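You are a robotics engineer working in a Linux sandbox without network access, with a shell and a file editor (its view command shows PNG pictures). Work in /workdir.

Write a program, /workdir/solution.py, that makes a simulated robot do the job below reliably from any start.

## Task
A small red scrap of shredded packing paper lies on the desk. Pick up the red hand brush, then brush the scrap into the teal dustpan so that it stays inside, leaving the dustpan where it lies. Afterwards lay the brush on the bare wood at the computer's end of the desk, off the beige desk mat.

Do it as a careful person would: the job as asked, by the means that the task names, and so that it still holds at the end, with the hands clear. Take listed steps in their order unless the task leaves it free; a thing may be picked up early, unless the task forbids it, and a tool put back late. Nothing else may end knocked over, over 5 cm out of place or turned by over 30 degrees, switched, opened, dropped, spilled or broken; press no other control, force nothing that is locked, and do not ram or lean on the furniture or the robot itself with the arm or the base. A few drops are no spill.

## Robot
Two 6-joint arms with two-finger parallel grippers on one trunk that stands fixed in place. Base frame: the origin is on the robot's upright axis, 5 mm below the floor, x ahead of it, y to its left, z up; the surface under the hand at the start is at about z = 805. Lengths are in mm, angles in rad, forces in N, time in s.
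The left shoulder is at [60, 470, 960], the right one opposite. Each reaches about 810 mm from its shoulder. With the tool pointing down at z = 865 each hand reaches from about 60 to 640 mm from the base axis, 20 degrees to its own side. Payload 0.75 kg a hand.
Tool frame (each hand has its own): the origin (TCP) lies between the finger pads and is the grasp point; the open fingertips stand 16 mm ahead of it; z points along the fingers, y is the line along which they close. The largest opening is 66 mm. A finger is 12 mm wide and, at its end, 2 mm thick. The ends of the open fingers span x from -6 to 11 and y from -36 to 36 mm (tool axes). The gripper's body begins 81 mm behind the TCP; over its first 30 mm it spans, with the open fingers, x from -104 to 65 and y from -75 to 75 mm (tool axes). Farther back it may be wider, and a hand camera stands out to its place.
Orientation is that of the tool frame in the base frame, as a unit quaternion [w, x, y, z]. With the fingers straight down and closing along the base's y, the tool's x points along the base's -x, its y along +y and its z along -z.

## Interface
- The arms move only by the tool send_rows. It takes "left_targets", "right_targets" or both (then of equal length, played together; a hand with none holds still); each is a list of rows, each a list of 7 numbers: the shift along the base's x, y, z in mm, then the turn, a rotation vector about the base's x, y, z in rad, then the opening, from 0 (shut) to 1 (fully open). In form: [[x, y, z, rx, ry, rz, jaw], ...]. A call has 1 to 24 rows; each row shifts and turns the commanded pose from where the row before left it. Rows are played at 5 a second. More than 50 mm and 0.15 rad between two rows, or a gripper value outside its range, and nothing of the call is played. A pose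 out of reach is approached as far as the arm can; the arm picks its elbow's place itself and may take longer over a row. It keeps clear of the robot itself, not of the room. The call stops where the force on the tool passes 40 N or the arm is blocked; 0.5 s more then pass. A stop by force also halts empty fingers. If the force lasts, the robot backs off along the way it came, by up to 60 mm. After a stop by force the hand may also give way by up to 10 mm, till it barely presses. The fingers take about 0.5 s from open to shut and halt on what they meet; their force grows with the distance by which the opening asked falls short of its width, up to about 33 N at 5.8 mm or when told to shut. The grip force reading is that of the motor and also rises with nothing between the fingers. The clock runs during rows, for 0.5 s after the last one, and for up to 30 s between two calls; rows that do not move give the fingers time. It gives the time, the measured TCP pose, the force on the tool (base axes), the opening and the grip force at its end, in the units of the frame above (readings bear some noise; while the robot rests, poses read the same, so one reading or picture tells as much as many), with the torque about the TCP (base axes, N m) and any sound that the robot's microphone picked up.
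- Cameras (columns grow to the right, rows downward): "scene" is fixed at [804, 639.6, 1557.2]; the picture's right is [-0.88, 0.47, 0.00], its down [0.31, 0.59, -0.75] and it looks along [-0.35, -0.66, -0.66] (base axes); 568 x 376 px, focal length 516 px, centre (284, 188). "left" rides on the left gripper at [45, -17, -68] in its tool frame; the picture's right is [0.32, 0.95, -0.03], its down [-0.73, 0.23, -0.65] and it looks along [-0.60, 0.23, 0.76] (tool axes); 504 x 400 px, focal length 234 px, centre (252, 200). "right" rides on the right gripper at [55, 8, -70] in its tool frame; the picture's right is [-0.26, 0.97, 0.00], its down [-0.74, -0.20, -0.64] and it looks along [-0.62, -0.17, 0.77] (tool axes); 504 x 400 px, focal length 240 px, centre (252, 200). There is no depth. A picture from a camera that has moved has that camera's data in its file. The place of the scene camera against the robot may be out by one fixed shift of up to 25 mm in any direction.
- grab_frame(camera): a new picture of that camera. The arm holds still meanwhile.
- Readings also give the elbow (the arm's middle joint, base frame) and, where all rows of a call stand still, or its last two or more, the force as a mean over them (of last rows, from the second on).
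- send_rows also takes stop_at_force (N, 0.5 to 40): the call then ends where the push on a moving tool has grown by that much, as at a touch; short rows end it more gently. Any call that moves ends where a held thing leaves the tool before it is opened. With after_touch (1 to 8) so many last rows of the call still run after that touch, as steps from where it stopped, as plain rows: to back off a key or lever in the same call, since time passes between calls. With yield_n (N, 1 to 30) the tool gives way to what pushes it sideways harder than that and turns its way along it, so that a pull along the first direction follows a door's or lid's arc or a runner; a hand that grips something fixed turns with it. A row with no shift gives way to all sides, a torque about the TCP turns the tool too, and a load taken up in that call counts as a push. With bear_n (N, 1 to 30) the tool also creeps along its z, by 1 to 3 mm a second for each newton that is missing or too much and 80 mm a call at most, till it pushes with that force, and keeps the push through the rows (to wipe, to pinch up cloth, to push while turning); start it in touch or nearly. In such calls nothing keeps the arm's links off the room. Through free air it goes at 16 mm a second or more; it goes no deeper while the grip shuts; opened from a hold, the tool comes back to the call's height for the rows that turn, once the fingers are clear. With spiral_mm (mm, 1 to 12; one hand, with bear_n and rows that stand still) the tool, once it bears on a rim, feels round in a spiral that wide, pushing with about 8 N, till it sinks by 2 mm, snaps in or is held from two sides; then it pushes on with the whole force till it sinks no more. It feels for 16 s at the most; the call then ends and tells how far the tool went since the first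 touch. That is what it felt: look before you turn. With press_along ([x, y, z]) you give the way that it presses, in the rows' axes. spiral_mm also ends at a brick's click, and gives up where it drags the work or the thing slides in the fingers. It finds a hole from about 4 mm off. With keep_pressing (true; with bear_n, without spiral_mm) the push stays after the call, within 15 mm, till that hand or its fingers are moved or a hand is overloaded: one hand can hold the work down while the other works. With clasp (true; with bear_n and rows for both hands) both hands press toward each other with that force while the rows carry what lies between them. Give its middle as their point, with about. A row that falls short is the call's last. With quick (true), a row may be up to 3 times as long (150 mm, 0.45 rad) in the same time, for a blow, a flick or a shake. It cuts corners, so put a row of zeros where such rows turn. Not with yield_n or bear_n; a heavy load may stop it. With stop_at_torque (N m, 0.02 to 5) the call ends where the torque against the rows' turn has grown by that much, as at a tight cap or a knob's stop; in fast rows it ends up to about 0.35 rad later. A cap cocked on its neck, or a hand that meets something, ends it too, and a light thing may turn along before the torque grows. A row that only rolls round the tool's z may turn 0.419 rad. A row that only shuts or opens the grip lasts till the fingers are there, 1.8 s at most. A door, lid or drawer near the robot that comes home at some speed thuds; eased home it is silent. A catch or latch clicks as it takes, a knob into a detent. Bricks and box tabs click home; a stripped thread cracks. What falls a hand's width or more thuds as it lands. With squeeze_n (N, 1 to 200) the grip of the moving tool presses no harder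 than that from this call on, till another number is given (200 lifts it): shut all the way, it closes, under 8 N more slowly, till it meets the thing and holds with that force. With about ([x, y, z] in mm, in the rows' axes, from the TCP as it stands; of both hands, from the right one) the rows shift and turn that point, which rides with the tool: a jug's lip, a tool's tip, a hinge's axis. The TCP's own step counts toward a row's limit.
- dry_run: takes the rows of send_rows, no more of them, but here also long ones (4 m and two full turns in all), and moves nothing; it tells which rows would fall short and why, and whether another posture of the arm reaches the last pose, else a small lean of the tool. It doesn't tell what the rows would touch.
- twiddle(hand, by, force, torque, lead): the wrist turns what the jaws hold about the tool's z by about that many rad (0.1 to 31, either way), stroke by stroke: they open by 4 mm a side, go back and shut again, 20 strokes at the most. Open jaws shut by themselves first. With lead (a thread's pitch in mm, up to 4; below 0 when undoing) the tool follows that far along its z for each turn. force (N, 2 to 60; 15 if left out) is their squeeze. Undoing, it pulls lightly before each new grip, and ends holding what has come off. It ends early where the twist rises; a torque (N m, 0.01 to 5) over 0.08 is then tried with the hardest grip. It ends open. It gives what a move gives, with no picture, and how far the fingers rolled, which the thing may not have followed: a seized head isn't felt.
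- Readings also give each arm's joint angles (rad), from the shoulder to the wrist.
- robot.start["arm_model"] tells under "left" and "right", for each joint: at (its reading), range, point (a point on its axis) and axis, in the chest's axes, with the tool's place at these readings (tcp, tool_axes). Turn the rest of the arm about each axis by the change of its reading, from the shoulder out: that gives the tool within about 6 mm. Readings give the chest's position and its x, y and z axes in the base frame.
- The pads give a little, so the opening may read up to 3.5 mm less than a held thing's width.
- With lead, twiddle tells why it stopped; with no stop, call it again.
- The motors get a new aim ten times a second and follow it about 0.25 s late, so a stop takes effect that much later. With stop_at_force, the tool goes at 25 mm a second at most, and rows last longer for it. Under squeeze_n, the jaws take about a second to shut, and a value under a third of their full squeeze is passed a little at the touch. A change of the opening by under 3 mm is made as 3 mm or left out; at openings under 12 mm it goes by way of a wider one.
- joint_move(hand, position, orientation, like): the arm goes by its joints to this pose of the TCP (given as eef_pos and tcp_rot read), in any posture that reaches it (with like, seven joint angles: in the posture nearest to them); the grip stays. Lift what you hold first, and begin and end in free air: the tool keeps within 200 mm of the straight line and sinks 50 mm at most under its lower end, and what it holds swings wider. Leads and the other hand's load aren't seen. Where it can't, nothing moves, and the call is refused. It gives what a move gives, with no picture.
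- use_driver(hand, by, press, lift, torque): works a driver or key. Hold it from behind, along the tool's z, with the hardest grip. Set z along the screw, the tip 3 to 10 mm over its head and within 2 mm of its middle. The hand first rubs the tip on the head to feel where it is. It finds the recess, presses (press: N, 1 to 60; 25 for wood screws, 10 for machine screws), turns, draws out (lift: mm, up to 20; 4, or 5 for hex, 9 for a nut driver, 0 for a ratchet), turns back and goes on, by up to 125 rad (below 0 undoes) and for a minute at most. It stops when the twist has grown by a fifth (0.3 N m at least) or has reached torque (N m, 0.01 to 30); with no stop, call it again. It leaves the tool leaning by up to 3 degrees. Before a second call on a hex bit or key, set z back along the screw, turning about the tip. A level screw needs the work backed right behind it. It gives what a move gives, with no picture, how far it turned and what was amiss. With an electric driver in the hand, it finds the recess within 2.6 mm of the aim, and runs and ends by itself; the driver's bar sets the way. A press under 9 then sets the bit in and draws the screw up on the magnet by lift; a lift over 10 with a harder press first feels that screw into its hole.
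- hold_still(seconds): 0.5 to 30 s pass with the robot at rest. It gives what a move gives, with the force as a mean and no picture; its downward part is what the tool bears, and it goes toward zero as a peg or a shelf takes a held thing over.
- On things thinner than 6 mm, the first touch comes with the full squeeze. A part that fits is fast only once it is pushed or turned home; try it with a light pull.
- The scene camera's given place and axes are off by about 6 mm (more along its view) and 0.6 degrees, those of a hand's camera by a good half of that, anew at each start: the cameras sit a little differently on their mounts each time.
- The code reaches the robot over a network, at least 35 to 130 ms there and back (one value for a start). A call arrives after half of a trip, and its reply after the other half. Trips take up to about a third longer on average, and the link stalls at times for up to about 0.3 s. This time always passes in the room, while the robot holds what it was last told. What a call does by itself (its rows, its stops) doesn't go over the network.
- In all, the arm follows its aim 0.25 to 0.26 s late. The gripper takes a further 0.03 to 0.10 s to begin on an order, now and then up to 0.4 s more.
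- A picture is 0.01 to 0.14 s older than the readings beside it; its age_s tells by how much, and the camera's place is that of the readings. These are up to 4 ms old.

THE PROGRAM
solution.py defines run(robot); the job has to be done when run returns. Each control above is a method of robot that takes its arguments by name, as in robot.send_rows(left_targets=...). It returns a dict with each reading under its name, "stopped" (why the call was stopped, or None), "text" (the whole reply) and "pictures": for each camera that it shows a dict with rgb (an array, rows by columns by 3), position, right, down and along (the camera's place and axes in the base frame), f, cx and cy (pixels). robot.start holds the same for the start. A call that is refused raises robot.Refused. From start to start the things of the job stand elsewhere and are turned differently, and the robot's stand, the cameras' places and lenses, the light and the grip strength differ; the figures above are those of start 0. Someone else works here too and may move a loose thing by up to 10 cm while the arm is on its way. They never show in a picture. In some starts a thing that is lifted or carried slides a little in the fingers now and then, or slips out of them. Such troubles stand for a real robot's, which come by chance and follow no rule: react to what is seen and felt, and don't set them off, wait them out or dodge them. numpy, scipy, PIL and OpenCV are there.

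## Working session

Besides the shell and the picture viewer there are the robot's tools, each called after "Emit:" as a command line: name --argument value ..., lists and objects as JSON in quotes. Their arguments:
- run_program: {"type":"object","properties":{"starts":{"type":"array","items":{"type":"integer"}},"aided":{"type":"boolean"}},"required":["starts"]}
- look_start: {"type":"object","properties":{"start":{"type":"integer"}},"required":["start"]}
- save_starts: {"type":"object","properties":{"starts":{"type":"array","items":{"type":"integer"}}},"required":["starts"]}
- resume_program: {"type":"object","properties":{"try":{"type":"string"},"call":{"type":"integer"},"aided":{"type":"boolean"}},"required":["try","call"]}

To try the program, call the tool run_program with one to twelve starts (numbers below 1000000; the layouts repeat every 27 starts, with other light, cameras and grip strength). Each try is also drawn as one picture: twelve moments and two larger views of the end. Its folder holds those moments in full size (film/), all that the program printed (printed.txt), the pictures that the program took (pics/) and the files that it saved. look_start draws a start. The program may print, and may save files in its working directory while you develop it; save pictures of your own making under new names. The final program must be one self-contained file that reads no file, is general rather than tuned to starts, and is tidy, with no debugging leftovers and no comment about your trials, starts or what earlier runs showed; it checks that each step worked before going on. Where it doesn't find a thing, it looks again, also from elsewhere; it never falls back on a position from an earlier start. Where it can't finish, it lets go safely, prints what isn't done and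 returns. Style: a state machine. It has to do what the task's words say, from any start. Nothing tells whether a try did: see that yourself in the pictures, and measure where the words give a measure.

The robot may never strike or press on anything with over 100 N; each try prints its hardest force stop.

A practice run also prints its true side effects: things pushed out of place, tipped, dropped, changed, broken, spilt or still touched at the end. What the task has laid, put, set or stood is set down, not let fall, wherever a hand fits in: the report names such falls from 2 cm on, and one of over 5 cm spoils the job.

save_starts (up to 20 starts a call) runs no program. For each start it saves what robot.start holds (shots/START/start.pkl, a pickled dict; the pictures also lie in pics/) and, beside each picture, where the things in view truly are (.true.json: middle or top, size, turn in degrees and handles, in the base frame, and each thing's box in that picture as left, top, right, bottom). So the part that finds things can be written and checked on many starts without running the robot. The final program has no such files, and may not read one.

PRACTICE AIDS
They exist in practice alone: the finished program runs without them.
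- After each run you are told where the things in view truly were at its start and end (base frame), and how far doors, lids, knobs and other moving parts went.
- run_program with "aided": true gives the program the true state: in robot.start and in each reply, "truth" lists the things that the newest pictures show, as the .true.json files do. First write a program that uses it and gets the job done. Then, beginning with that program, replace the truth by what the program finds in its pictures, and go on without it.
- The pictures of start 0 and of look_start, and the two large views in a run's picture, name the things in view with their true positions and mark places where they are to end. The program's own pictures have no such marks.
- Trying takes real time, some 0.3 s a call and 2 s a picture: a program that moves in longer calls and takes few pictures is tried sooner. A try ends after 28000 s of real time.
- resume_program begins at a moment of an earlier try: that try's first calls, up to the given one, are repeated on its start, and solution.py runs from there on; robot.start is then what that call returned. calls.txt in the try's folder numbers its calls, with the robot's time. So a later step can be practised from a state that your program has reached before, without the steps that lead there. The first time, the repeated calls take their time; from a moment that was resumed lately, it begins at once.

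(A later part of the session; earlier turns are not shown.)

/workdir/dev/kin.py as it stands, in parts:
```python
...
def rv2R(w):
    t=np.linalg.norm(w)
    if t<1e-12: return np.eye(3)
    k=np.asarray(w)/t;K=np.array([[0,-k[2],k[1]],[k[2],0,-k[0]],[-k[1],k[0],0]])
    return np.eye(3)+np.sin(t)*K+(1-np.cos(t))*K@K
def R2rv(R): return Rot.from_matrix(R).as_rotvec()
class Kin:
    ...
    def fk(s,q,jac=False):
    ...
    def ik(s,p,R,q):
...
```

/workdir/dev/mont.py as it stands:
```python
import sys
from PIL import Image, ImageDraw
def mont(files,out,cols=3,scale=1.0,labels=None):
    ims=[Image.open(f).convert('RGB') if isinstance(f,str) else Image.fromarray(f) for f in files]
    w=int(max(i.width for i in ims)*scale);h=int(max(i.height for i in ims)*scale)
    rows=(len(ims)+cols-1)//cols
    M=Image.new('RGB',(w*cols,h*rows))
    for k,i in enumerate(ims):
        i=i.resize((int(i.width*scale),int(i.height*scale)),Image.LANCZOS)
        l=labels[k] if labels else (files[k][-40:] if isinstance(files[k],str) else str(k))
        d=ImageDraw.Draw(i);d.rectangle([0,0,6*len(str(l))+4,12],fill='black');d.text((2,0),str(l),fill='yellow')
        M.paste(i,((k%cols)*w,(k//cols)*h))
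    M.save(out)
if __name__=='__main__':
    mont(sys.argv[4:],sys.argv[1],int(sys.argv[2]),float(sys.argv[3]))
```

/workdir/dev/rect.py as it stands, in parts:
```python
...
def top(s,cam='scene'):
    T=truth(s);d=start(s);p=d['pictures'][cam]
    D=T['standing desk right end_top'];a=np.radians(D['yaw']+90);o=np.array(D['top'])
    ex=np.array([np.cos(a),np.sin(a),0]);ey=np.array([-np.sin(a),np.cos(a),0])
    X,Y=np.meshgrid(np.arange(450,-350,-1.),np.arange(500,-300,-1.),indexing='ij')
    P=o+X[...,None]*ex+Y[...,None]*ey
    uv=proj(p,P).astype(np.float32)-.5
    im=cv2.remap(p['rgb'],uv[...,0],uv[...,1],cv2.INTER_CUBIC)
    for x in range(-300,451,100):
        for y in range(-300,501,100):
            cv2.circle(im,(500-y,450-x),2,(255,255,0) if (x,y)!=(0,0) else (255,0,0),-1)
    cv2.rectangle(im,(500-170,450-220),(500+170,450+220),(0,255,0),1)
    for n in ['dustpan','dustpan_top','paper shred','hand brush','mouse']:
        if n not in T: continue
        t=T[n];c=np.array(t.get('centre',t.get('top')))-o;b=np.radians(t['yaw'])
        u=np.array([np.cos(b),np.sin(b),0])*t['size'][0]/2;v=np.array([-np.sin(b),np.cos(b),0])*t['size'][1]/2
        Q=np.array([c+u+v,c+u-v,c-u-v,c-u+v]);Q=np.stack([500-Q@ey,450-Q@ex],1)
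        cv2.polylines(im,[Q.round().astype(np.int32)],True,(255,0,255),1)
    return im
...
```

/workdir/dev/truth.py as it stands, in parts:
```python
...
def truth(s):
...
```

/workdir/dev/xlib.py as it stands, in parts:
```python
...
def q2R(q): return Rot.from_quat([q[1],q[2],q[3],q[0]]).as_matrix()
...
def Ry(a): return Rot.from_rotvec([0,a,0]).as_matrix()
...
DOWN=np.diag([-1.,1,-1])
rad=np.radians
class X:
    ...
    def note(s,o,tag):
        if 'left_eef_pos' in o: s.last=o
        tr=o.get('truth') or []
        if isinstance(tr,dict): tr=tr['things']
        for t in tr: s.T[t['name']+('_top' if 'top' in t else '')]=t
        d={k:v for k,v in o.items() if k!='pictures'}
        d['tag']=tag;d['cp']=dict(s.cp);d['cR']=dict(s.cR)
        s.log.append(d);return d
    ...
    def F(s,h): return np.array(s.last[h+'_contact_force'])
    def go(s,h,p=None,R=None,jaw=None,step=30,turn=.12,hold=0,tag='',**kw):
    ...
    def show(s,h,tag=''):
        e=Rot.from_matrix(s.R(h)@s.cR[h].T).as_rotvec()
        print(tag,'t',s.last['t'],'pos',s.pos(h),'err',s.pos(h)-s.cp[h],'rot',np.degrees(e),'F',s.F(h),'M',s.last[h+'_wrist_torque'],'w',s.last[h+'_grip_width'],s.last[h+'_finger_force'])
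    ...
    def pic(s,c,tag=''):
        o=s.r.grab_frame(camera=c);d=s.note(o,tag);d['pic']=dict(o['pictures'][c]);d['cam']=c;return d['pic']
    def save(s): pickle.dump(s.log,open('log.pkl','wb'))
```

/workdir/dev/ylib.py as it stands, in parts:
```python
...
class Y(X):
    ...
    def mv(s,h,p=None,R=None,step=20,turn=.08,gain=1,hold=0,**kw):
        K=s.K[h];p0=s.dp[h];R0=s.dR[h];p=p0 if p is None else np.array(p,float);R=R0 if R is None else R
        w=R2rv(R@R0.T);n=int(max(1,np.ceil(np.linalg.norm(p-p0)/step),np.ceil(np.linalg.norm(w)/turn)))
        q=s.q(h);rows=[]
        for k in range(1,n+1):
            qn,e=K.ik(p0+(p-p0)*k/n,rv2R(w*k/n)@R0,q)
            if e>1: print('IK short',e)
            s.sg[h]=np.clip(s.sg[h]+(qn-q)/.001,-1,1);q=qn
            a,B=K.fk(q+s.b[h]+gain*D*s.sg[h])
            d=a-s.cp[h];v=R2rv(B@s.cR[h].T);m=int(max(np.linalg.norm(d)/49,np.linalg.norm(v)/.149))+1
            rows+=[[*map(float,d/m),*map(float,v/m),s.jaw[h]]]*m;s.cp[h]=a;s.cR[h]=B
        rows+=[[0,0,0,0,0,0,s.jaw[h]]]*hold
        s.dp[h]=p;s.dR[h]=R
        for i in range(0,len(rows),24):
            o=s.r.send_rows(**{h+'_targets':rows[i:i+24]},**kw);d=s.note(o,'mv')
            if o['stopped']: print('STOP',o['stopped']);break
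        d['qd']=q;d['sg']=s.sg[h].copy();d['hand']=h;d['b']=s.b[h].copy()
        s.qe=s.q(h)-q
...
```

```bash
cd /workdir; cat > dev/cal.py <<'E'
import sys,pickle;sys.path.insert(0,'/workdir/dev')
from ylib import *
from scipy.optimize import least_squares
np.set_printoptions(precision=1,suppress=True,linewidth=200)
def gt(d,n):
    for t in d['truth']:
        if t['name']==n and 'centre' in t: return t
def grav(K,q):
    # torque per joint from point masses at elbow, wrist, hand
    p,R,J=K.fk(q,True);A=J[3:].T;w=p-200*R[:,2];c=p-110*R[:,2]-15*R[:,0]
    def jz(pt): return (J[:3].T+np.cross(A,pt-p))[:,2]/1000
    return -(jz(c)*1.0+jz(w)*np.array([1,1.3,.8,0,0,0]))
for run in sys.argv[1:]:
    L=pickle.load(open(run+'/log.pkl','rb'));K=Kin(L[0],'left')
    i0=[i for i,d in enumerate(L) if d['tag']=='shut'][0]
    Dd=[d for d in L[i0:] if 'left_eef_pos' in d and d['left_grip_width']>20][1:]
    print(run,[d['left_grip_width'] for d in Dd][::4],[d['left_finger_force'] for d in Dd][::4])
    Q=[K.ik(np.array(d['left_eef_pos']),q2R(d['left_tcp_rot']),np.array(d['left_joint angles'])[K.J])[0] for d in Dd]
    def res(x,mode):
        r=[]
        for d,q in zip(Dd,Q):
            B=gt(d,'hand brush');dq=np.zeros(6)
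            if mode>0: dq=dq+x[6:12]/1000
            if mode>1: dq=dq+x[12:18]/1000*grav(K,q)
            if mode>2: dq=dq+x[18:24]/1000*d['sg']
            p,R=K.fk(q+dq);c=p+R@x[:3];Rb=R@DOWN@rv2R(x[3:6]/57.3)
            ext=np.abs(Rb[2])@[284,36,78]
            r.append([*(c-B['centre']),*(c+Rb@[-84.3,0,24]-B['handles'][0]),np.degrees(np.arctan2(Rb[1,0],Rb[0,0]))-B['yaw'],np.degrees(np.arccos(Rb[2,2]))-B['tilt'],(ext-np.diff(B['foot_top_z'])[0])/2])
        return np.r_[np.ravel(r),x[6:]*.01]
    for mode in range(4):
        s=least_squares(res,np.r_[28,0,20,np.ones(21)*.01],args=(mode,),loss='soft_l1')
        r=s.fun[:-18].reshape(-1,9)
        print(mode,'rms',r.std(0),'grip',s.x[:6],'off',s.x[6:12].round(),'flex',s.x[12:18].round(),'lash',s.x[18:].round())
    if run.endswith('t0'): print(r[-8:])
E
python3 dev/cal.py runs/011_start* | sed 's/  */ /g'; python3 - <<'E'
import pickle,glob,numpy as np
for r in sorted(glob.glob('runs/011_start*')):
    L=pickle.load(open(r+'/log.pkl','rb'));seen={}
    for d in L:
        for t in d['truth']: seen[t['name']]=t
        if d['stopped']: print(d['t'],d['text'][:600])
    D=seen['standing desk right end'];a=np.radians(D['yaw']+90);R=np.array([[np.cos(a),np.sin(a),0],[-np.sin(a),np.cos(a),0],[0,0,1]])
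    for k,t in seen.items():
        if 'size' in t and (r.endswith('t3') or 'box' in k): print(r[-3:],k,(R@(np.array(t.get('centre',t.get('top')))-D['top'])).round(),t.get('size'),t['yaw']-D['yaw']-90)
E
```

```text
runs/011_start0 [35.6, 35.6, 35.6] [33.3, 32.9, 32.5]
0 rms [2.5 1.8 4.4 1.7 1.2 2.5 0.7 3.4 8.1] grip [31.1 3.1 26. 1.6 4.9 -0.8] off [0. 0. 0. 0. 0. 0.] flex [0. 0. 0. 0. 0. 0.] lash [0. 0. 0. 0. 0. 0.]
1 rms [0.8 1.7 3.8 0.7 0.8 1.8 0.6 3.2 7.8] grip [29.4 0.1 24.6 -0.3 4.1 0.8] off [ 13. 9. -6. -47. 9. -0.] flex [0. 0. 0. 0. 0. 0.] lash [0. 0. 0. 0. 0. 0.]
2 rms [0.7 1.6 3.8 0.6 0.7 1.6 0.6 3.2 7.8] grip [28.2 0.2 25.1 -0.1 3.7 0.7] off [ 13. 22. -22. -46. 16. -0.] flex [ -0. -11. 22. 183. 71. -2.] lash [0. 0. 0. 0. 0. 0.]
3 rms [0.5 1.6 3.4 0.4 0.8 2. 0.6 3.1 7.6] grip [27.6 0.4 25.1 -0.1 3.8 0.6] off [ 12. 22. -31. -44. 9. 0.] flex [ 0. -16. 50. 228. 83. -4.] lash [-1. 2. 1. 2. 2. 4.]
[[ 0.6 1.1 -0.7 0.5 0.4 -0.3 -0.9 0.4 0.7]
 [ -0.3 2.1 -0.9 0.3 1. -0.9 0.6 -0.2 0.1]
 [ -0.3 0.4 0.8 0.7 -0.3 0.6 0.6 -0.5 -0.1]
 [ -0.5 -0.1 0.7 -0.1 0.4 0.3 -0. 0. -0.1]
 [ -0.2 0.7 -0.4 0.1 0.2 -0.7 -0. -0.5 0.1]
 [ -0.7 0.1 3.2 -0.5 -0.9 0.4 -0.6 2.1 5. ]
 [ -0.7 -3.3 3.9 -0.7 -0.6 -2.5 -0.4 -4.3 -10.6]
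 [ -1.1 -1.3 7.9 0.2 -1.5 -4.5 -1.2 7. 17.4]]
runs/011_start16 [35.6, 35.6, 35.6, 35.6, 35.6, 35.6, 35.6, 35.6] [32.8, 33.1, 32.5, 33.2, 33.1, 32.7, 32.9, 32.6]
0 rms [2.5 1.6 1.6 2.2 1.4 2.4 0.8 1.2 2.4] grip [25.9 3.7 19.9 2. -0.8 -0.3] off [0. 0. 0. 0. 0. 0.] flex [0. 0. 0. 0. 0. 0.] lash [0. 0. 0. 0. 0. 0.]
1 rms [0.8 0.9 0.9 0.8 1. 1.1 0.4 0.5 0.6] grip [24.1 0.3 20.8 -0.1 -1.7 1.3] off [ 12. 5. -9. -49. 15. -0.] flex [0. 0. 0. 0. 0. 0.] lash [0. 0. 0. 0. 0. 0.]
2 rms [0.8 0.9 0.5 0.8 1. 0.7 0.4 0.4 0.6] grip [24.5 0.1 18.8 -0.1 -1.9 1.3] off [ 12. 27. -28. -49. 18. -0.] flex [ -0. -14. 27. -142. -19. -5.] lash [0. 0. 0. 0. 0. 0.]
3 rms [0.7 0.8 0.5 0.6 0.9 0.7 0.4 0.4 0.6] grip [24.4 0.1 18.8 -0.1 -2. 1.3] off [ 12. 28. -41. -49. 20. -0.] flex [ -0. -13. 46. -71. -27. -5.] lash [-2. 0. 1. 1. 0. 2.]
runs/011_start25 [36.0, 35.7, 35.7, 35.7, 35.7, 35.7, 35.7, 35.7] [33.2, 32.7, 32.3, 32.7, 32.9, 32.5, 32.6, 32.6]
51.5 t: 51.5
left_eef_pos: [461.4, 19.7, 991.7]
left_tcp_rot: [0.151, 0.749, 0.643, 0.051]
left_contact_force: [-11.8, 14.3, -8.0]
left_wrist_torque: [-0.37, -0.19, -0.04]
left_grip_width: 0.0
left_finger_force: 26.1
left_joint angles: [0.878, 0.74, 0.0, 0.698, -0.108, 1.401, -0.843]
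left_elbow: [216.9, 280.1, 1141.1]
right_eef_pos: [249.1, -328.3, 1054.8]
right_tcp_rot: [0.001, -0.257, 0.966, 0.01]
right_contact_force: [0.8, -1.8, -1.2]
right_wrist_torque: [0.08, 0.06, 0.04]
right_grip_width: 65.9
right_finger_force: 0.1
right_joint angles: [0.628, -0.412, 0.0, 1.997, 0.017, 1.548, 0.106]
right_el
rt0 keycap box [342.   5.  54.] [200.0, 170.0, 108.0] -90.0
t16 keycap box [337.  12.  54.] [200.0, 170.0, 108.0] -82.0
rt3 hand brush [-91. 266. 140.] [284.0, 36.0, 78.0] -90.0
rt3 paper shred [-204.    0.    1.] [25.0, 5.0, 3.0] -7.0
rt3 dustpan [ 29. -78.  32.] [343.0, 245.0, 64.0] -4.0
rt3 standing desk right end [0. 0. 0.] [340.0, 440.0] -90.0
rt3 mouse [ 62. 381.  23.] [93.0, 119.0, 40.0] -102.0
rt3 keycap box [332.  16.  54.] [200.0, 170.0, 108.0] -92.0
rt3 spare keyboard [281. 349.  90.] [301.0, 111.0, 32.0] -90.0
rt3 mini radio [340. 219. 196.] [105.0, 60.0, 82.0] -90.0
rt3 toadstool figure [335. 219. 299.] [65.0, 65.0, 125.0] -70.0
rt3 wrist rest [-54. 655.  12.] [330.0, 85.0, 18.0] -88.0
rt3 desk mat [  6. 660.   1.] [880.0, 400.0, 3.0] -90.0
rt3 desk keyboard [ 87. 660.  12.] [301.0, 111.0, 18.0] -88.0Traceback (most recent call last):
  File "/workdir/dev/cal.py", line 31, in <module>
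    s=least_squares(res,np.r_[28,0,20,np.ones(21)*.01],args=(mode,),loss='soft_l1')
    return func(*args, **kwargs)
    vector_fun = VectorFunction(
        fun_wrapped,
    ...<6 lines>...
        workers=workers
    )
    self._update_fun()
    ~~~~~~~~~~~~~~~~^^
    self.f = self.fun_wrapped(xp_copy(self.x))
             ~~~~~~~~~~~~~~~~^^^^^^^^^^^^^^^^^
    return np.atleast_1d(self.fun(x))
                         ~~~~~~~~^^^
    return self.f(x, *self.args, **self.kwargs)
           ~~~~~~^^^^^^^^^^^^^^^^^^^^^^^^^^^^^^
  File "/workdir/dev/cal.py", line 28, in res
    r.append([*(c-B['centre']),*(c+Rb@[-84.3,0,24]-B['handles'][0]),np.degrees(np.arctan2(Rb[1,0],Rb[0,0]))-B['yaw'],np.degrees(np.arccos(Rb[2,2]))-B['tilt'],(ext-np.diff(B['foot_top_z'])[0])/2])
                  ~^^^^^^^^^^
TypeError: 'NoneType' object is not subscriptable
```

```bash
cd /workdir; sed -i "s/and d\['left_grip_width'\]>20\]/and d['left_grip_width']>20 and gt(d,'hand brush')]/; s/for mode in range(4)/for mode in (1,)/" dev/cal.py; python3 dev/cal.py runs/011_start25 runs/011_start3 | sed 's/  */ /g'; python3 - <<'E'
import pickle,glob,numpy as np,sys
sys.path.insert(0,'dev')
from ylib import *
for r in ['runs/011_start0','runs/011_start25']:
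  L=pickle.load(open(r+'/log.pkl','rb'))
  i0=[i for i,d in enumerate(L) if d['tag']=='shut'][0]
  for d in L[i0:i0+18]:
    B=[t for t in d['truth'] if t['name']=='hand brush']
    if 't' in d and B:
        B=B[0];R=q2R(d['left_tcp_rot']);p=np.array(d['left_eef_pos'])
        print(d['t'],p,R.T@(B['centre']-p),R.T@(B['handles'][0]-p),d['left_grip_width'],d['left_finger_force'],B['tilt'],B['foot_top_z'])
E
```

```text
runs/011_start25 [36.0, 35.7, 35.7, 35.7, 35.7, 35.7, 35.7] [33.2, 32.7, 32.3, 32.4, 31.9, 32.5, 32.4]
1 rms [1. 2.2 1.6 1. 2.4 1.7 0.3 0.5 1.3] grip [20.2 3.2 22.2 3. 1.7 -2. ] off [-25. 11. -26. 25. 66. 0.] flex [0. 0. 0. 0. 0. 0.] lash [0. 0. 0. 0. 0. 0.]
runs/011_start3 [35.6, 35.6, 35.6, 35.6, 35.6, 35.6, 35.6, 35.6] [33.5, 33.4, 32.9, 32.5, 32.7, 32.1, 32.8, 33.3]
1 rms [ 1. 1.7 1.4 0.8 1.7 5.9 0.8 3.3 10.5] grip [22.3 2.6 22.7 0.9 6. -1.2] off [-15. 5. -12. 18. 35. -0.] flex [-0. -0. -0. -0. -0. -0.] lash [-0. -0. -0. -0. -0. -0.]
29.2 [456.4 165.8 866.8] [29.3  2.2 19.5] [114.3   3.4  -6.5] 35.6 32.5 0 [808.0, 887.0]
30.6 [456.1 167.4 941.5] [29.3  2.5 18.8] [113.9   2.4  -6.2] 35.6 33.3 2 [879.0, 966.0]
31.4 [457.2 168.9 944. ] [30.   2.7 19. ] [114.4   2.8  -6.8] 35.6 32.7 1 [883.0, 967.0]
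33.0 [456.  192.2 991.5] [28.6  3.  22.8] [112.6   4.1  -4.1] 35.6 32.9 14 [894.0, 1031.0]
34.3 [ 420.   259.5 1010.1] [31.6  4.1 24.9] [113.9   4.1  -8.2] 35.6 32.5 8 [928.0, 1044.0]
36.3 [459.  275.7 962.7] [32.5 -3.7 28.6] [114.5  -0.4  -4.3] 35.6 32.9 24 [831.0, 1013.0]
39.0 [ 527.1  250.8 1010.1] [27.4  2.4 24.7] [110.8   2.4  -5.4] 35.6 33.1 16 [919.0, 1043.0]
40.8 [316.8 162.1 972.2] [25.9  3.8 27.6] [109.9   4.7  -1. ] 35.6 32.4 9 [881.0, 1000.0]
42.5 [361.  215.  990.4] [31.2  2.7 27.7] [112.8   4.7  -3.8] 35.6 33.3 26 [854.0, 1049.0]
43.7 [ 473.2  154.1 1008.4] [30.   3.2 27. ] [112.5   3.2  -4.4] 35.6 32.5 12 [907.0, 1040.0]
45.9 [327.5 -38.4 989.9] [35.2  3.8 29.7] [116.2   3.7  -6.3] 35.6 33.3 14 [877.0, 1021.0]
47.6 [456.7 169.3 968.2] [35.4  3.6 29.3] [113.9   3.4 -10.3] 35.6 33.0 11 [873.0, 1005.0]
49.4 [370.6 -36.2 976.7] [34.6  3.1 33. ] [111.5   4.3  -9.1] 35.3 32.9 18 [856.0, 1009.0]
51.5 [461.4  19.7 991.7] [ 52.9 -49.1 141.3] [139.5 -35.3 153.8] 0.0 26.1 176 [789.0, 886.0]
54.0 [377.7 173.2 981.4] [-74.2 -16.6 190.1] [-53.4  69.2 182.8] 0.0 26.0 176 [789.0, 886.0]
55.4 [510.9 285.9 983.6] [-111.9 -204.5  151.1] [ -72.9 -127.   168.7] 0.0 25.3 176 [789.0, 886.0]
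56.8 [350.3 282.1 998.3] [-157.4 -160.5  198.8] [-162.7  -72.3  205.3] 0.0 26.0 176 [789.0, 886.0]
29.8 [417.4 133.7 865.9] [29.6  1.7 18.4] [114.2   2.7  -8. ] 36.0 33.3 0 [808.0, 886.0]
31.2 [416.8 136.1 940.3] [30.7  2.2 18.7] [115.    2.8  -7.2] 36.0 33.2 2 [878.0, 966.0]
32.0 [416.6 134.7 944.6] [30.2  1.6 18.8] [114.3   2.7  -7.8] 36.0 33.2 2 [883.0, 969.0]
33.7 [456.7 191.3 993.3] [27.6  7.  21.1] [111.4   6.1  -8.5] 36.0 33.1 13 [901.0, 1033.0]
35.1 [ 421.6  259.7 1012.9] [27.8  2.8 18.5] [111.3   4.4  -9.1] 36.0 33.0 4 [947.0, 1042.0]
36.9 [461.7 275.1 963.7] [19.9  0.8 19.2] [105.2   0.5  -2.9] 35.7 32.7 31 [832.0, 1043.0]
39.4 [ 530.2  250.5 1009.6] [24.2  7.9 21.7] [107.1   7.2  -8.7] 35.7 33.4 16 [924.0, 1046.0]
41.2 [318.2 164.2 974.5] [19.9 13.  20. ] [102.   10.4 -10.4] 35.7 33.1 7 [895.0, 1006.0]
42.9 [363.  213.9 991.4] [28.1  8.2 22.8] [110.7   6.8  -8.6] 35.7 31.9 27 [858.0, 1058.0]
44.1 [ 475.2  155.8 1006.9] [25.1  7.6 19.3] [108.5   7.5 -11.8] 35.7 32.3 12 [913.0, 1048.0]
46.4 [331.9 -39.2 989.7] [31.8  2.9 13.6] [116.1   4.3 -14. ] 35.7 32.6 20 [880.0, 1050.0]
47.9 [419.3 133.8 967.1] [31.2  1.6 18.1] [115.2   2.7  -8.9] 35.7 32.7 2 [904.0, 993.0]
49.7 [375.2 -36.  976.4] [31.5 11.4 20.4] [113.9  10.4 -10.4] 35.7 32.8 25 [851.0, 1040.0]
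54.0 [382.1 175.  972.9] [25.1  6.8 18.5] [107.    5.2 -12.6] 35.7 32.4 19 [868.0, 1024.0]
55.3 [512.8 289.2 972.8] [25.6  3.4 19.1] [108.2   3.3 -10.7] 35.7 32.7 4 [904.0, 997.0]
56.7 [354.1 284.2 989. ] [23.2  5.2 17.7] [105.8   4.4 -13.9] 35.7 32.8 6 [927.0, 1011.0]
```

```bash
cd /workdir; python3 dev/mont.py dev/m.png 4 1 $(ls runs/011_start25/pics/*.png | tail -n +4 | head -12)
```

```text
(no output)
```

View /workdir/dev/m.png

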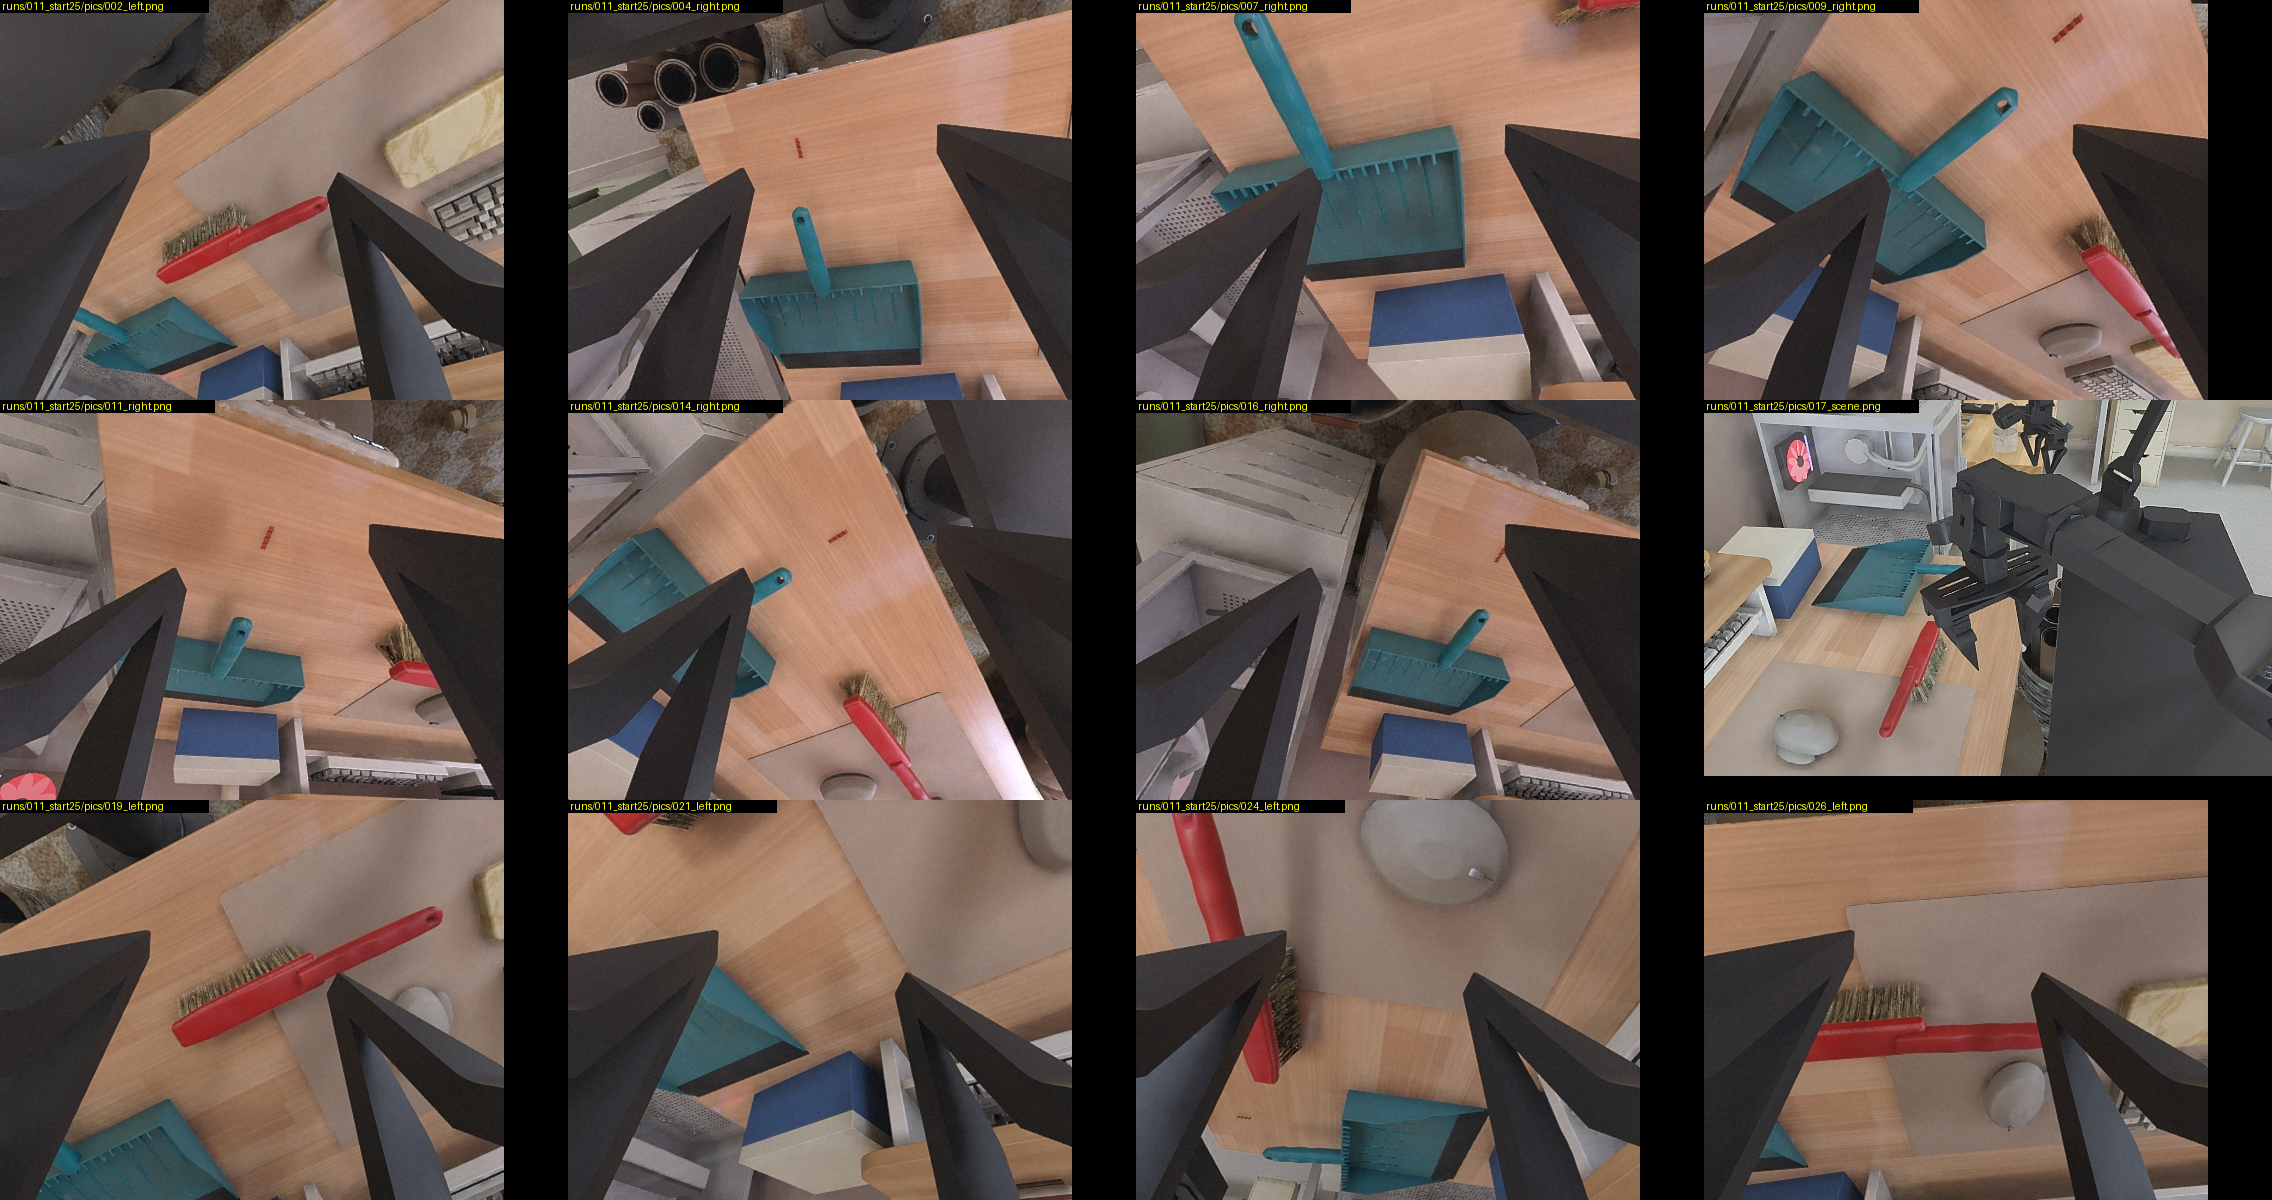

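```bash
cd /workdir
cat > dev/zlib_.py <<'E'
from ylib import *
from scipy.optimize import least_squares
OFF={16:[12,7,-8,-48,13,0],0:[12,7,-8,-48,12,0],25:[-25,11,-26,25,66,0],3:[-15,5,-12,18,35,0]}
TIP=np.array([138,0,-39.])
def eul(R): return Rot.from_matrix(R).as_euler('ZYX',degrees=True)
def mkR(y,p=0,r=0): return Rot.from_euler('ZYX',[y,p,r],degrees=True).as_matrix()
class Z(Y):
    "left poses are true poses"
    def __init__(s,robot,st):
        super().__init__(robot,st);s.off=np.array(OFF[st])/1000
        from truth import truth
        s.z0=truth(st)['standing desk right end_top']['top'][2]
        s.dp['left'],s.dR['left']=s.tp();s.G=None;s.qe=np.zeros(6)
    def tp(s): return s.K['left'].fk(s.q('left')+s.off)
    def q(s,h): return Y.q(s,h)
    def mv(s,h,p=None,R=None,step=20,turn=.08,gain=1,hold=0,**kw):
        if h=='right': return Y.mv(s,h,p,R,step,turn,gain,hold,**kw)
        K=s.K[h];p0=s.dp[h];R0=s.dR[h];p=p0 if p is None else np.array(p,float);R=R0 if R is None else R
        w=R2rv(R@R0.T);n=int(max(1,np.ceil(np.linalg.norm(p-p0)/step),np.ceil(np.linalg.norm(w)/turn)))
        q=s.q(h);rows=[];t=np.zeros(3) if s.G is None else s.G[0]
        for k in range(1,n+1):
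            Rk=rv2R(w*k/n)@R0
            qn,e=K.ik(p0+R0@t+(p+R@t-p0-R0@t)*k/n-Rk@t,Rk,q+s.off);qn=qn-s.off
            if e>1 and k==n: print('IK short',e)
            s.sg[h]=np.clip(s.sg[h]+(qn-q)/.001,-1,1);q=qn
            a,B=K.fk(q+s.b[h]+gain*D*s.sg[h])
            d=a-s.cp[h];v=R2rv(B@s.cR[h].T);m=int(max(np.linalg.norm(d)/49,np.linalg.norm(v)/.149))+1
            rows+=[[*map(float,d/m),*map(float,v/m),s.jaw[h]]]*m;s.cp[h]=a;s.cR[h]=B
        rows+=[[0,0,0,0,0,0,s.jaw[h]]]*hold
        s.dp[h]=p;s.dR[h]=R
        for i in range(0,len(rows),24):
            o=s.r.send_rows(**{h+'_targets':rows[i:i+24]},**kw);d=s.note(o,'mv')
            if o['stopped']: print('STOP',o['stopped']);break
        d['qd']=q;d['sg']=s.sg[h].copy();d['hand']=h;d['b']=s.b[h].copy()
        s.qe=s.q(h)-q
    def sv(s,h,p=None,R=None,n=2,**kw):
        s.mv(h,p,R,**kw)
        for i in range(n):
            s.b[h]-=.6*s.qe
            if np.abs(s.qe).max()<.008: break
            if i<n-1: s.mv(h)
    def brush(s):
        B=s.T['hand brush'];p,R=s.tp()
        r0=0 if s.G is None else eul(R@s.G[1])[2]
        def res(x):
            R=mkR(*x[3:]);c=x[:3];ext=np.abs(R[2])@[284,36,78]/2
            return np.r_[c-B['centre'],c+R@[-84.3,0,24]-B['handles'][0],(x[3]-B['yaw']+180)%360-180,np.degrees(np.arccos(R[2,2]))-B['tilt'],c[2]-ext-B['foot_top_z'][0],c[2]+ext-B['foot_top_z'][1],(x[5]-r0)*1]
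        pit=np.degrees((B['handles'][0][2]-B['centre'][2]-24)/84)+.01
        x=least_squares(res,[*B['centre'],B['yaw'],pit,r0]).x;R=mkR(*x[3:])
        return x[:3]+R@TIP,R
    def regrip(s):
        p,R=s.tp();t,Q=s.brush();s.G=(R.T@(t-p),R.T@Q)
    def pose(s,p,yaw,pitch=0,roll=0):
        R=mkR(yaw,pitch,roll)@s.G[1].T
        return np.array(p)+[0,0,s.z0]-R@s.G[0],R
    def grasp(s,at,ang,dz=24,deep=0):
        B=s.T['hand brush'];Q=mkR(B['yaw']);R=Q@Ry(rad(-ang))@DOWN;g=B['centre']+Q@[at,0,dz]+deep*R[:,2]
        s.sv('left',g+[0,0,70],R,step=40,turn=.14);s.sv('left',g,n=3);s.go('left',jaw=0,hold=2);s.regrip()
    def S(s): return np.array(s.T['paper shred']['centre'][:2])
    def rep(s,tag=''):
        t,Q=s.brush();p,R=s.tp();S=s.T['paper shred'];P=s.T['dustpan'];e=eul(Q)
        rel=mkR(e[0]).T@(np.array(S['centre'])-t)
        i=lambda v:' '.join('%d'%round(k) for k in v)
        print(tag,'err',i(p-s.dp['left']),'Fz',i(s.F('left')[2:]),'| tip',i(t[:2]),'%.1f'%(t[2]-s.z0),'ypr',i(e),'| grip',i(Q.T@(p-t)),'%.1f'%eul(Q.T@R@DOWN)[1],'| S',i(S['centre']+[S['yaw'],S['tilt']]),'rel',i(rel[:2]),'| P',i(P['centre'][:2]+[P['yaw']]))
E
cat > solution.py <<'E'
import sys;sys.path.insert(0,'/workdir/dev')
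from zlib_ import *
def run(robot):
    x=Z(robot,16);h='left'
    x.mv('right',[300,-200,1000],mkR(40,10)@DOWN,step=40,turn=.14);x.pic('right')
    x.grasp(-120,40);x.rep();x.show(h);x.pic(h)
    x.sv(h,x.dp[h]+[0,0,25]);x.rep('lift')
    x.go(h,hold=10);x.rep('wait')
    for sq in (25,20,16,13,10,8,6,4):
        x.go(h,hold=4,squeeze_n=sq);x.rep('sq%d %.1f'%(sq,x.last['left_finger_force']))
    x.go(h,hold=4,squeeze_n=200);x.rep('full')
    for i in range(6):
        x.mv(h,x.dp[h]-[0,0,3]);x.rep('down')
    for i in range(6):
        x.mv(h,x.dp[h]+[0,0,2]);x.rep('up')
    x.pic(h);x.pic('scene');x.pic('right')
    x.save()
E
```

```text
(no output)
```

Emit:
run_program --starts '[16]' --aided true

```text
start 16: the program ran to its end; ended at 40 s after 35 calls; force stops 0; side effects: hand brush is still touched; picture: runs/012_start16/film.png
truly, at the start (base frame, mm): hand brush middle [416.0, 133.0, 847.0], turned -93.0 degrees; paper shred middle [329.0, 21.0, 807.0], turned 57.0 degrees; dustpan top [541.0, -218.0, 811.0], turned 0.0 degrees; standing desk right end top [493.0, -132.0, 806.0], turned -93.0 degrees; mouse middle [573.0, 246.0, 829.0], turned -105.0 degrees; dustpan middle [503.0, -218.0, 837.0], turned 0.0 degrees; computer glass door middle [469.0, -520.0, 931.0], turned to 0.0 degrees (shut 0.0, open 100.0); desk keyboard menu key middle [571.0, 417.0, 835.0], slid to -0.0 (shut 0.0, open 4.0); desk keyboard function key middle [572.0, 441.0, 835.0], slid to -0.0 (shut 0.0, open 4.0)
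truly, at the end (base frame, mm): hand brush middle [413.0, 135.0, 857.0], turned -94.0 degrees; dustpan top [541.0, -218.0, 811.0], turned 0.0 degrees; standing desk right end top [493.0, -132.0, 806.0], turned -93.0 degrees; mouse middle [573.0, 246.0, 829.0], turned -105.0 degrees; dustpan middle [503.0, -218.0, 837.0], turned 0.0 degrees; desk mat middle [531.0, 527.0, 807.0], turned -93.0 degrees; computer glass door middle [469.0, -520.0, 931.0], turned to 0.0 degrees (shut 0.0, open 100.0); spare keyboard middle [790.0, 204.0, 895.0], turned -93.0 degrees; mini radio tuning dial middle [802.0, 49.0, 1017.0], turned to 0.0 degrees (shut 0.0, open 270.0)
truly, parts that move: computer glass door turns from 0 (shut) to 100 (open) degrees: 0 at the start, 0 to 0 on the way, 0 at the end; desk keyboard menu key slides from 0 (shut) to 4 (open) mm: -0 at the start, -0 to -0 on the way, -0 at the end; desk keyboard function key slides from 0 (shut) to 4 (open) mm: -0 at the start, -0 to -0 on the way, -0 at the end; desk keyboard slash key slides from 0 (shut) to 4 (open) mm: -0 at the start, -0 to -0 on the way, -0 at the end; desk keyboard period key slides from 0 (shut) to 4 (open) mm: -0 at the start, -0 to -0 on the way, -0 at the end; desk keyboard l key slides from 0 (shut) to 4 (open) mm: -0 at the start, -0 to -0 on the way, -0 at the end; desk keyboard k key slides from 0 (shut) to 4 (open) mm: -0 at the start, -0 to -0 on the way, -0 at the end; desk keyboard i key slides from 0 (shut) to 4 (open) mm: -0 at the start, -0 to -0 on the way, -0 at the end
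p -258 1 61 -47.2 | S 329 21 807 57 0 rel -13 -78 | P 503 -218 0
sq20 20.3 err 2 -1 2 Fz -9 | tip 410 3 -0.2 ypr -93 7 0 | grip -259 1 61 -47.2 | S 329 21 807 57 0 rel -13 -82 | P 503 -218 0
sq16 17.1 err 2 -1 2 Fz -9 | tip 411 3 -0.1 ypr -93 7 0 | grip -259 1 61 -47.3 | S 329 21 807 57 0 rel -13 -83 | P 503 -218 0
sq13 13.2 err 2 -1 2 Fz -9 | tip 411 3 -0.1 ypr -93 7 1 | grip -259 1 61 -47.2 | S 329 21 807 57 0 rel -13 -83 | P 503 -218 0
sq10 10.1 err 2 -1 3 Fz -9 | tip 411 3 -0.1 ypr -93 7 0 | grip -259 1 61 -47.3 | S 329 21 807 57 0 rel -13 -83 | P 503 -218 0
sq8 10.6 err 2 -1 3 Fz -9 | tip 411 3 -0.1 ypr -93 7 0 | grip -259 1 61 -47.3 | S 329 21 807 57 0 rel -13 -83 | P 503 -218 0
sq6 6.6 err 2 -1 3 Fz -10 | tip 410 3 -0.1 ypr -93 7 1 | grip -259 1 61 -47.2 | S 329 21 807 57 0 rel -13 -82 | P 503 -218 0
sq4 3.6 err 4 -1 4 Fz -9 | tip 410 3 -0.4 ypr -94 8 1 | grip -260 0 61 -47.7 | S 329 21 807 57 0 rel -12 -82 | P 503 -218 0
full err 4 -1 4 Fz -9 | tip 410 3 -0.4 ypr -94 8 1 | grip -260 0 61 -47.7 | S 329 21 807 57 0 rel -12 -82 | P 503 -218 0
down err 1 0 1 Fz 6 | tip 406 2 -0.4 ypr -94 6 0 | grip -259 0 61 -46.3 | S 329 21 807 57 0 rel -14 -78 | P 503 -218 0
down err 0 1 1 Fz 1 | tip 405 2 -0.3 ypr -94 5 0 | grip -259 1 61 -45.3 | S 329 21 807 57 0 rel -14 -77 | P 503 -218 0
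down err 0 0 0 Fz 7 | tip 405 1 -0.5 ypr -94 5 0 | grip -259 0 61 -44.9 | S 329 21 807 57 0 rel -15 -77 | P 503 -218 0
down err 0 0 -1 Fz 4 | tip 403 -1 0.2 ypr -94 4 0 | grip -259 0 61 -43.7 | S 329 21 807 57 0 rel -16 -76 | P 503 -218 0
down err -1 0 1 Fz 6 | tip 404 -1 -0.6 ypr -94 3 0 | grip -259 0 61 -43.5 | S 329 21 807 57 0 rel -17 -76 | P 503 -218 0
down err 0 1 0 Fz 3 | tip 404 -2 0.1 ypr -94 2 0 | grip -259 0 61 -42.1 | S 329 21 807 57 0 rel -17 -77 | P 503 -218 0
up err 0 0 0 Fz -3 | tip 404 -3 0.0 ypr -94 3 0 | grip -259 0 61 -42.8 | S 329 21 807 57 0 rel -18 -77 | P 503 -218 0
up err -1 0 0 Fz -12 | tip 403 -1 0.1 ypr -94 3 0 | grip -259 0 62 -43.1 | S 329 21 807 57 0 rel -17 -76 | P 503 -218 0
up err -1 1 0 Fz -11 | tip 402 -1 0.3 ypr -94 4 0 | grip -259 1 61 -43.7 | S 329 21 807 57 0 rel -16 -75 | P 503 -218 0
up err -1 1 0 Fz -12 | tip 404 1 -0.4 ypr -94 4 0 | grip -259 0 62 -44.1 | S 329 21 807 57 0 rel -15 -76 | P 503 -218 0
up err -1 1 -1 Fz -13 | tip 404 1 -0.5 ypr -94 5 0 | grip -259 1 61 -44.4 | S 329 21 807 57 0 rel -15 -76 | P 503 -218 0
up err -1 1 0 Fz -12 | tip 404 2 -0.3 ypr -94 5 0 | grip -259 1 61 -44.9 | S 329 21 807 57 0 rel -14 -76 | P 503 -218 0
```

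```bash
cd /workdir; head -5 runs/012_start16/printed.txt; python3 dev/mont.py dev/m.png 3 1.2 $(ls runs/012_start16/pics/*.png | tail -n 3)
```

```text
 err 0 1 -1 Fz 4 | tip 409 -4 2.1 ypr -93 0 0 | grip -258 1 62 -39.9 | S 329 21 807 57 0 rel -21 -81 | P 503 -218 0
 t 10.0 pos [428.4 253.7 874.9] err [-4.8  2.8  4.7] rot [-0.4  1.8 -0.8] F [-12.5   4.7   3.9] M [-0.04, 0.19, -0.22] w 21.2 33.3
lift err 1 -1 1 Fz -9 | tip 406 3 -0.3 ypr -94 7 0 | grip -259 0 61 -46.9 | S 329 21 807 57 0 rel -13 -78 | P 503 -218 0
wait err 1 -1 1 Fz -10 | tip 406 3 -0.4 ypr -94 7 0 | grip -258 0 61 -47.1 | S 329 21 807 57 0 rel -13 -78 | P 503 -218 0
sq25 32.9 err 1 -1 1 Fz -9 | tip 406 3 -0.4 ypr -94 7 0 | grip -258 1 61 -47.2 | S 329 21 807 57 0 rel -13 -78 | P 503 -218 0
```

View /workdir/dev/m.png

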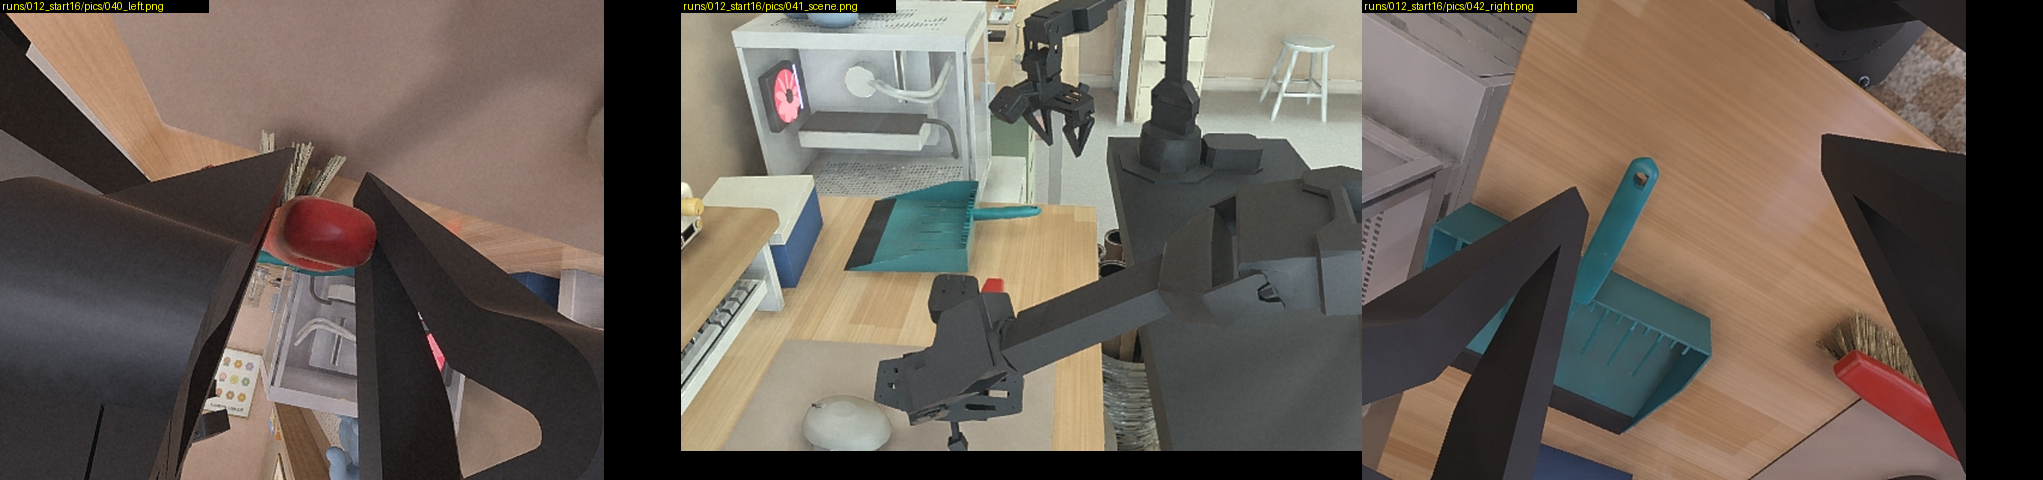

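```bash
cd /workdir; cat > solution.py <<'E'
import sys;sys.path.insert(0,'/workdir/dev')
from zlib_ import *
def run(robot):
    x=Z(robot,16);h='left'
    x.mv('right',[300,-200,1000],mkR(40,10)@DOWN,step=40,turn=.14);x.pic('right')
    def ang():
        t,Q=x.brush();p,R=x.tp();return round(eul(Q.T@R@DOWN)[1])
    for at,an,dz,deep in ((-84,0,24,0),(-50,0,24,0),(-50,30,24,0),(-25,30,24,0),(5,30,20,0),(60,0,20,0),(120,0,20,0),(-110,0,24,15),(-110,30,24,12),(-125,40,24,25),(-115,65,24,0),(-105,65,24,8)):
        x.G=None;x.grasp(at,an,dz,deep);p=x.dp[h].copy();out=[at,an,deep,x.last['left_grip_width'],ang()]
        x.mv(h,p+[0,0,25],hold=3);out+=['lift',ang()]
        for sq in (22,15,10,6,3):
            if x.brush()[0][2]-x.z0<2 or x.T['hand brush']['tilt']>8: break
            x.go(h,hold=5,squeeze_n=sq);out+=['sq',x.last['left_finger_force'],ang()]
        print(*out)
        x.mv(h,p-[0,0,1],step=5);x.go(h,jaw=1,hold=1,squeeze_n=200);x.mv(h,p+[0,0,60])
        if x.T['hand brush']['tilt']>8: print('fell');break
    x.save()
E
```

```text
(no output)
```

Emit:
run_program --starts '[16]' --aided true

```text
start 16: the program ran to its end; ended at 167 s after 113 calls; force stops 0; side effects: none; picture: runs/013_start16/film.png
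truly, at the start (base frame, mm): hand brush middle [416.0, 133.0, 847.0], turned -93.0 degrees; paper shred middle [329.0, 21.0, 807.0], turned 57.0 degrees; dustpan top [541.0, -218.0, 811.0], turned 0.0 degrees; standing desk right end top [493.0, -132.0, 806.0], turned -93.0 degrees; mouse middle [573.0, 246.0, 829.0], turned -105.0 degrees; dustpan middle [503.0, -218.0, 837.0], turned 0.0 degrees; computer glass door middle [469.0, -520.0, 931.0], turned to 0.0 degrees (shut 0.0, open 100.0); desk keyboard menu key middle [571.0, 417.0, 835.0], slid to -0.0 (shut 0.0, open 4.0); desk keyboard function key middle [572.0, 441.0, 835.0], slid to -0.0 (shut 0.0, open 4.0)
truly, at the end (base frame, mm): hand brush middle [408.0, 125.0, 849.0], turned -107.0 degrees; dustpan top [541.0, -218.0, 811.0], turned 0.0 degrees; standing desk right end top [493.0, -132.0, 806.0], turned -93.0 degrees; mouse middle [573.0, 246.0, 829.0], turned -105.0 degrees; desk keyboard menu key middle [571.0, 417.0, 836.0], slid to -0.0 (shut 0.0, open 4.0); desk keyboard function key middle [572.0, 441.0, 836.0], slid to -0.0 (shut 0.0, open 4.0); desk keyboard slash key middle [591.0, 443.0, 836.0], slid to -0.0 (shut 0.0, open 4.0); dustpan middle [503.0, -218.0, 838.0], turned 0.0 degrees; desk keyboard period key middle [591.0, 462.0, 836.0], slid to -0.0 (shut 0.0, open 4.0); desk keyboard l key middle [610.0, 471.0, 835.0], slid to -0.0 (shut 0.0, open 4.0); wrist rest middle [471.0, 525.0, 818.0], turned -91.0 degrees; desk keyboard k key middle [610.0, 490.0, 835.0], slid to -0.0 (shut 0.0, open 4.0); desk mat middle [531.0, 527.0, 808.0], turned -93.0 degrees; desk keyboard i key middle [629.0, 495.0, 836.0], slid to -0.0 (shut 0.0, open 4.0); spare keyboard middle [790.0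, 204.0, 896.0], turned -93.0 degrees; computer glass door middle [469.0, -520.0, 931.0], turned to 0.0 degrees (shut 0.0, open 100.0)
truly, parts that move: computer glass door turns from 0 (shut) to 100 (open) degrees: 0 at the start, 0 to 0 on the way, 0 at the end; desk keyboard menu key slides from 0 (shut) to 4 (open) mm: -0 at the start, -0 to -0 on the way, -0 at the end; desk keyboard function key slides from 0 (shut) to 4 (open) mm: -0 at the start, -0 to -0 on the way, -0 at the end; desk keyboard slash key slides from 0 (shut) to 4 (open) mm: -0 at the start, -0 to -0 on the way, -0 at the end; desk keyboard period key slides from 0 (shut) to 4 (open) mm: -0 at the start, -0 to -0 on the way, -0 at the end; desk keyboard l key slides from 0 (shut) to 4 (open) mm: -0 at the start, -0 to -0 on the way, -0 at the end; desk keyboard k key slides from 0 (shut) to 4 (open) mm: -0 at the start, -0 to -0 on the way, -0 at the end; desk keyboard i key slides from 0 (shut) to 4 (open) mm: -0 at the start, -0 to -0 on the way, -0 at the end
-84 0 0 21.6 0 lift -6
-50 0 0 21.6 0 lift -1 sq 20.3 -7
-50 30 0 21.6 -30 lift -31 sq 20.1 -35 sq 16.6 -38
-25 30 0 35.6 -29 lift -29 sq 20.8 -30 sq 16.7 -39
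5 30 0 35.6 -30 lift -30 sq 20.2 -30 sq 16.5 -34 sq 9.2 -42
60 0 0 35.6 -1 lift -1 sq 20.3 -1 sq 16.7 -1 sq 10.5 -1 sq 6.2 19
120 0 0 35.6 1 lift 5 sq 20.0 12
-110 0 15 17.2 -1 lift -7
-110 30 12 18.4 -32 lift -37
-125 40 25 16.4 -41 lift -47
-115 65 0 21.6 -66 lift -72
-105 65 8 21.6 -67 lift -73
```

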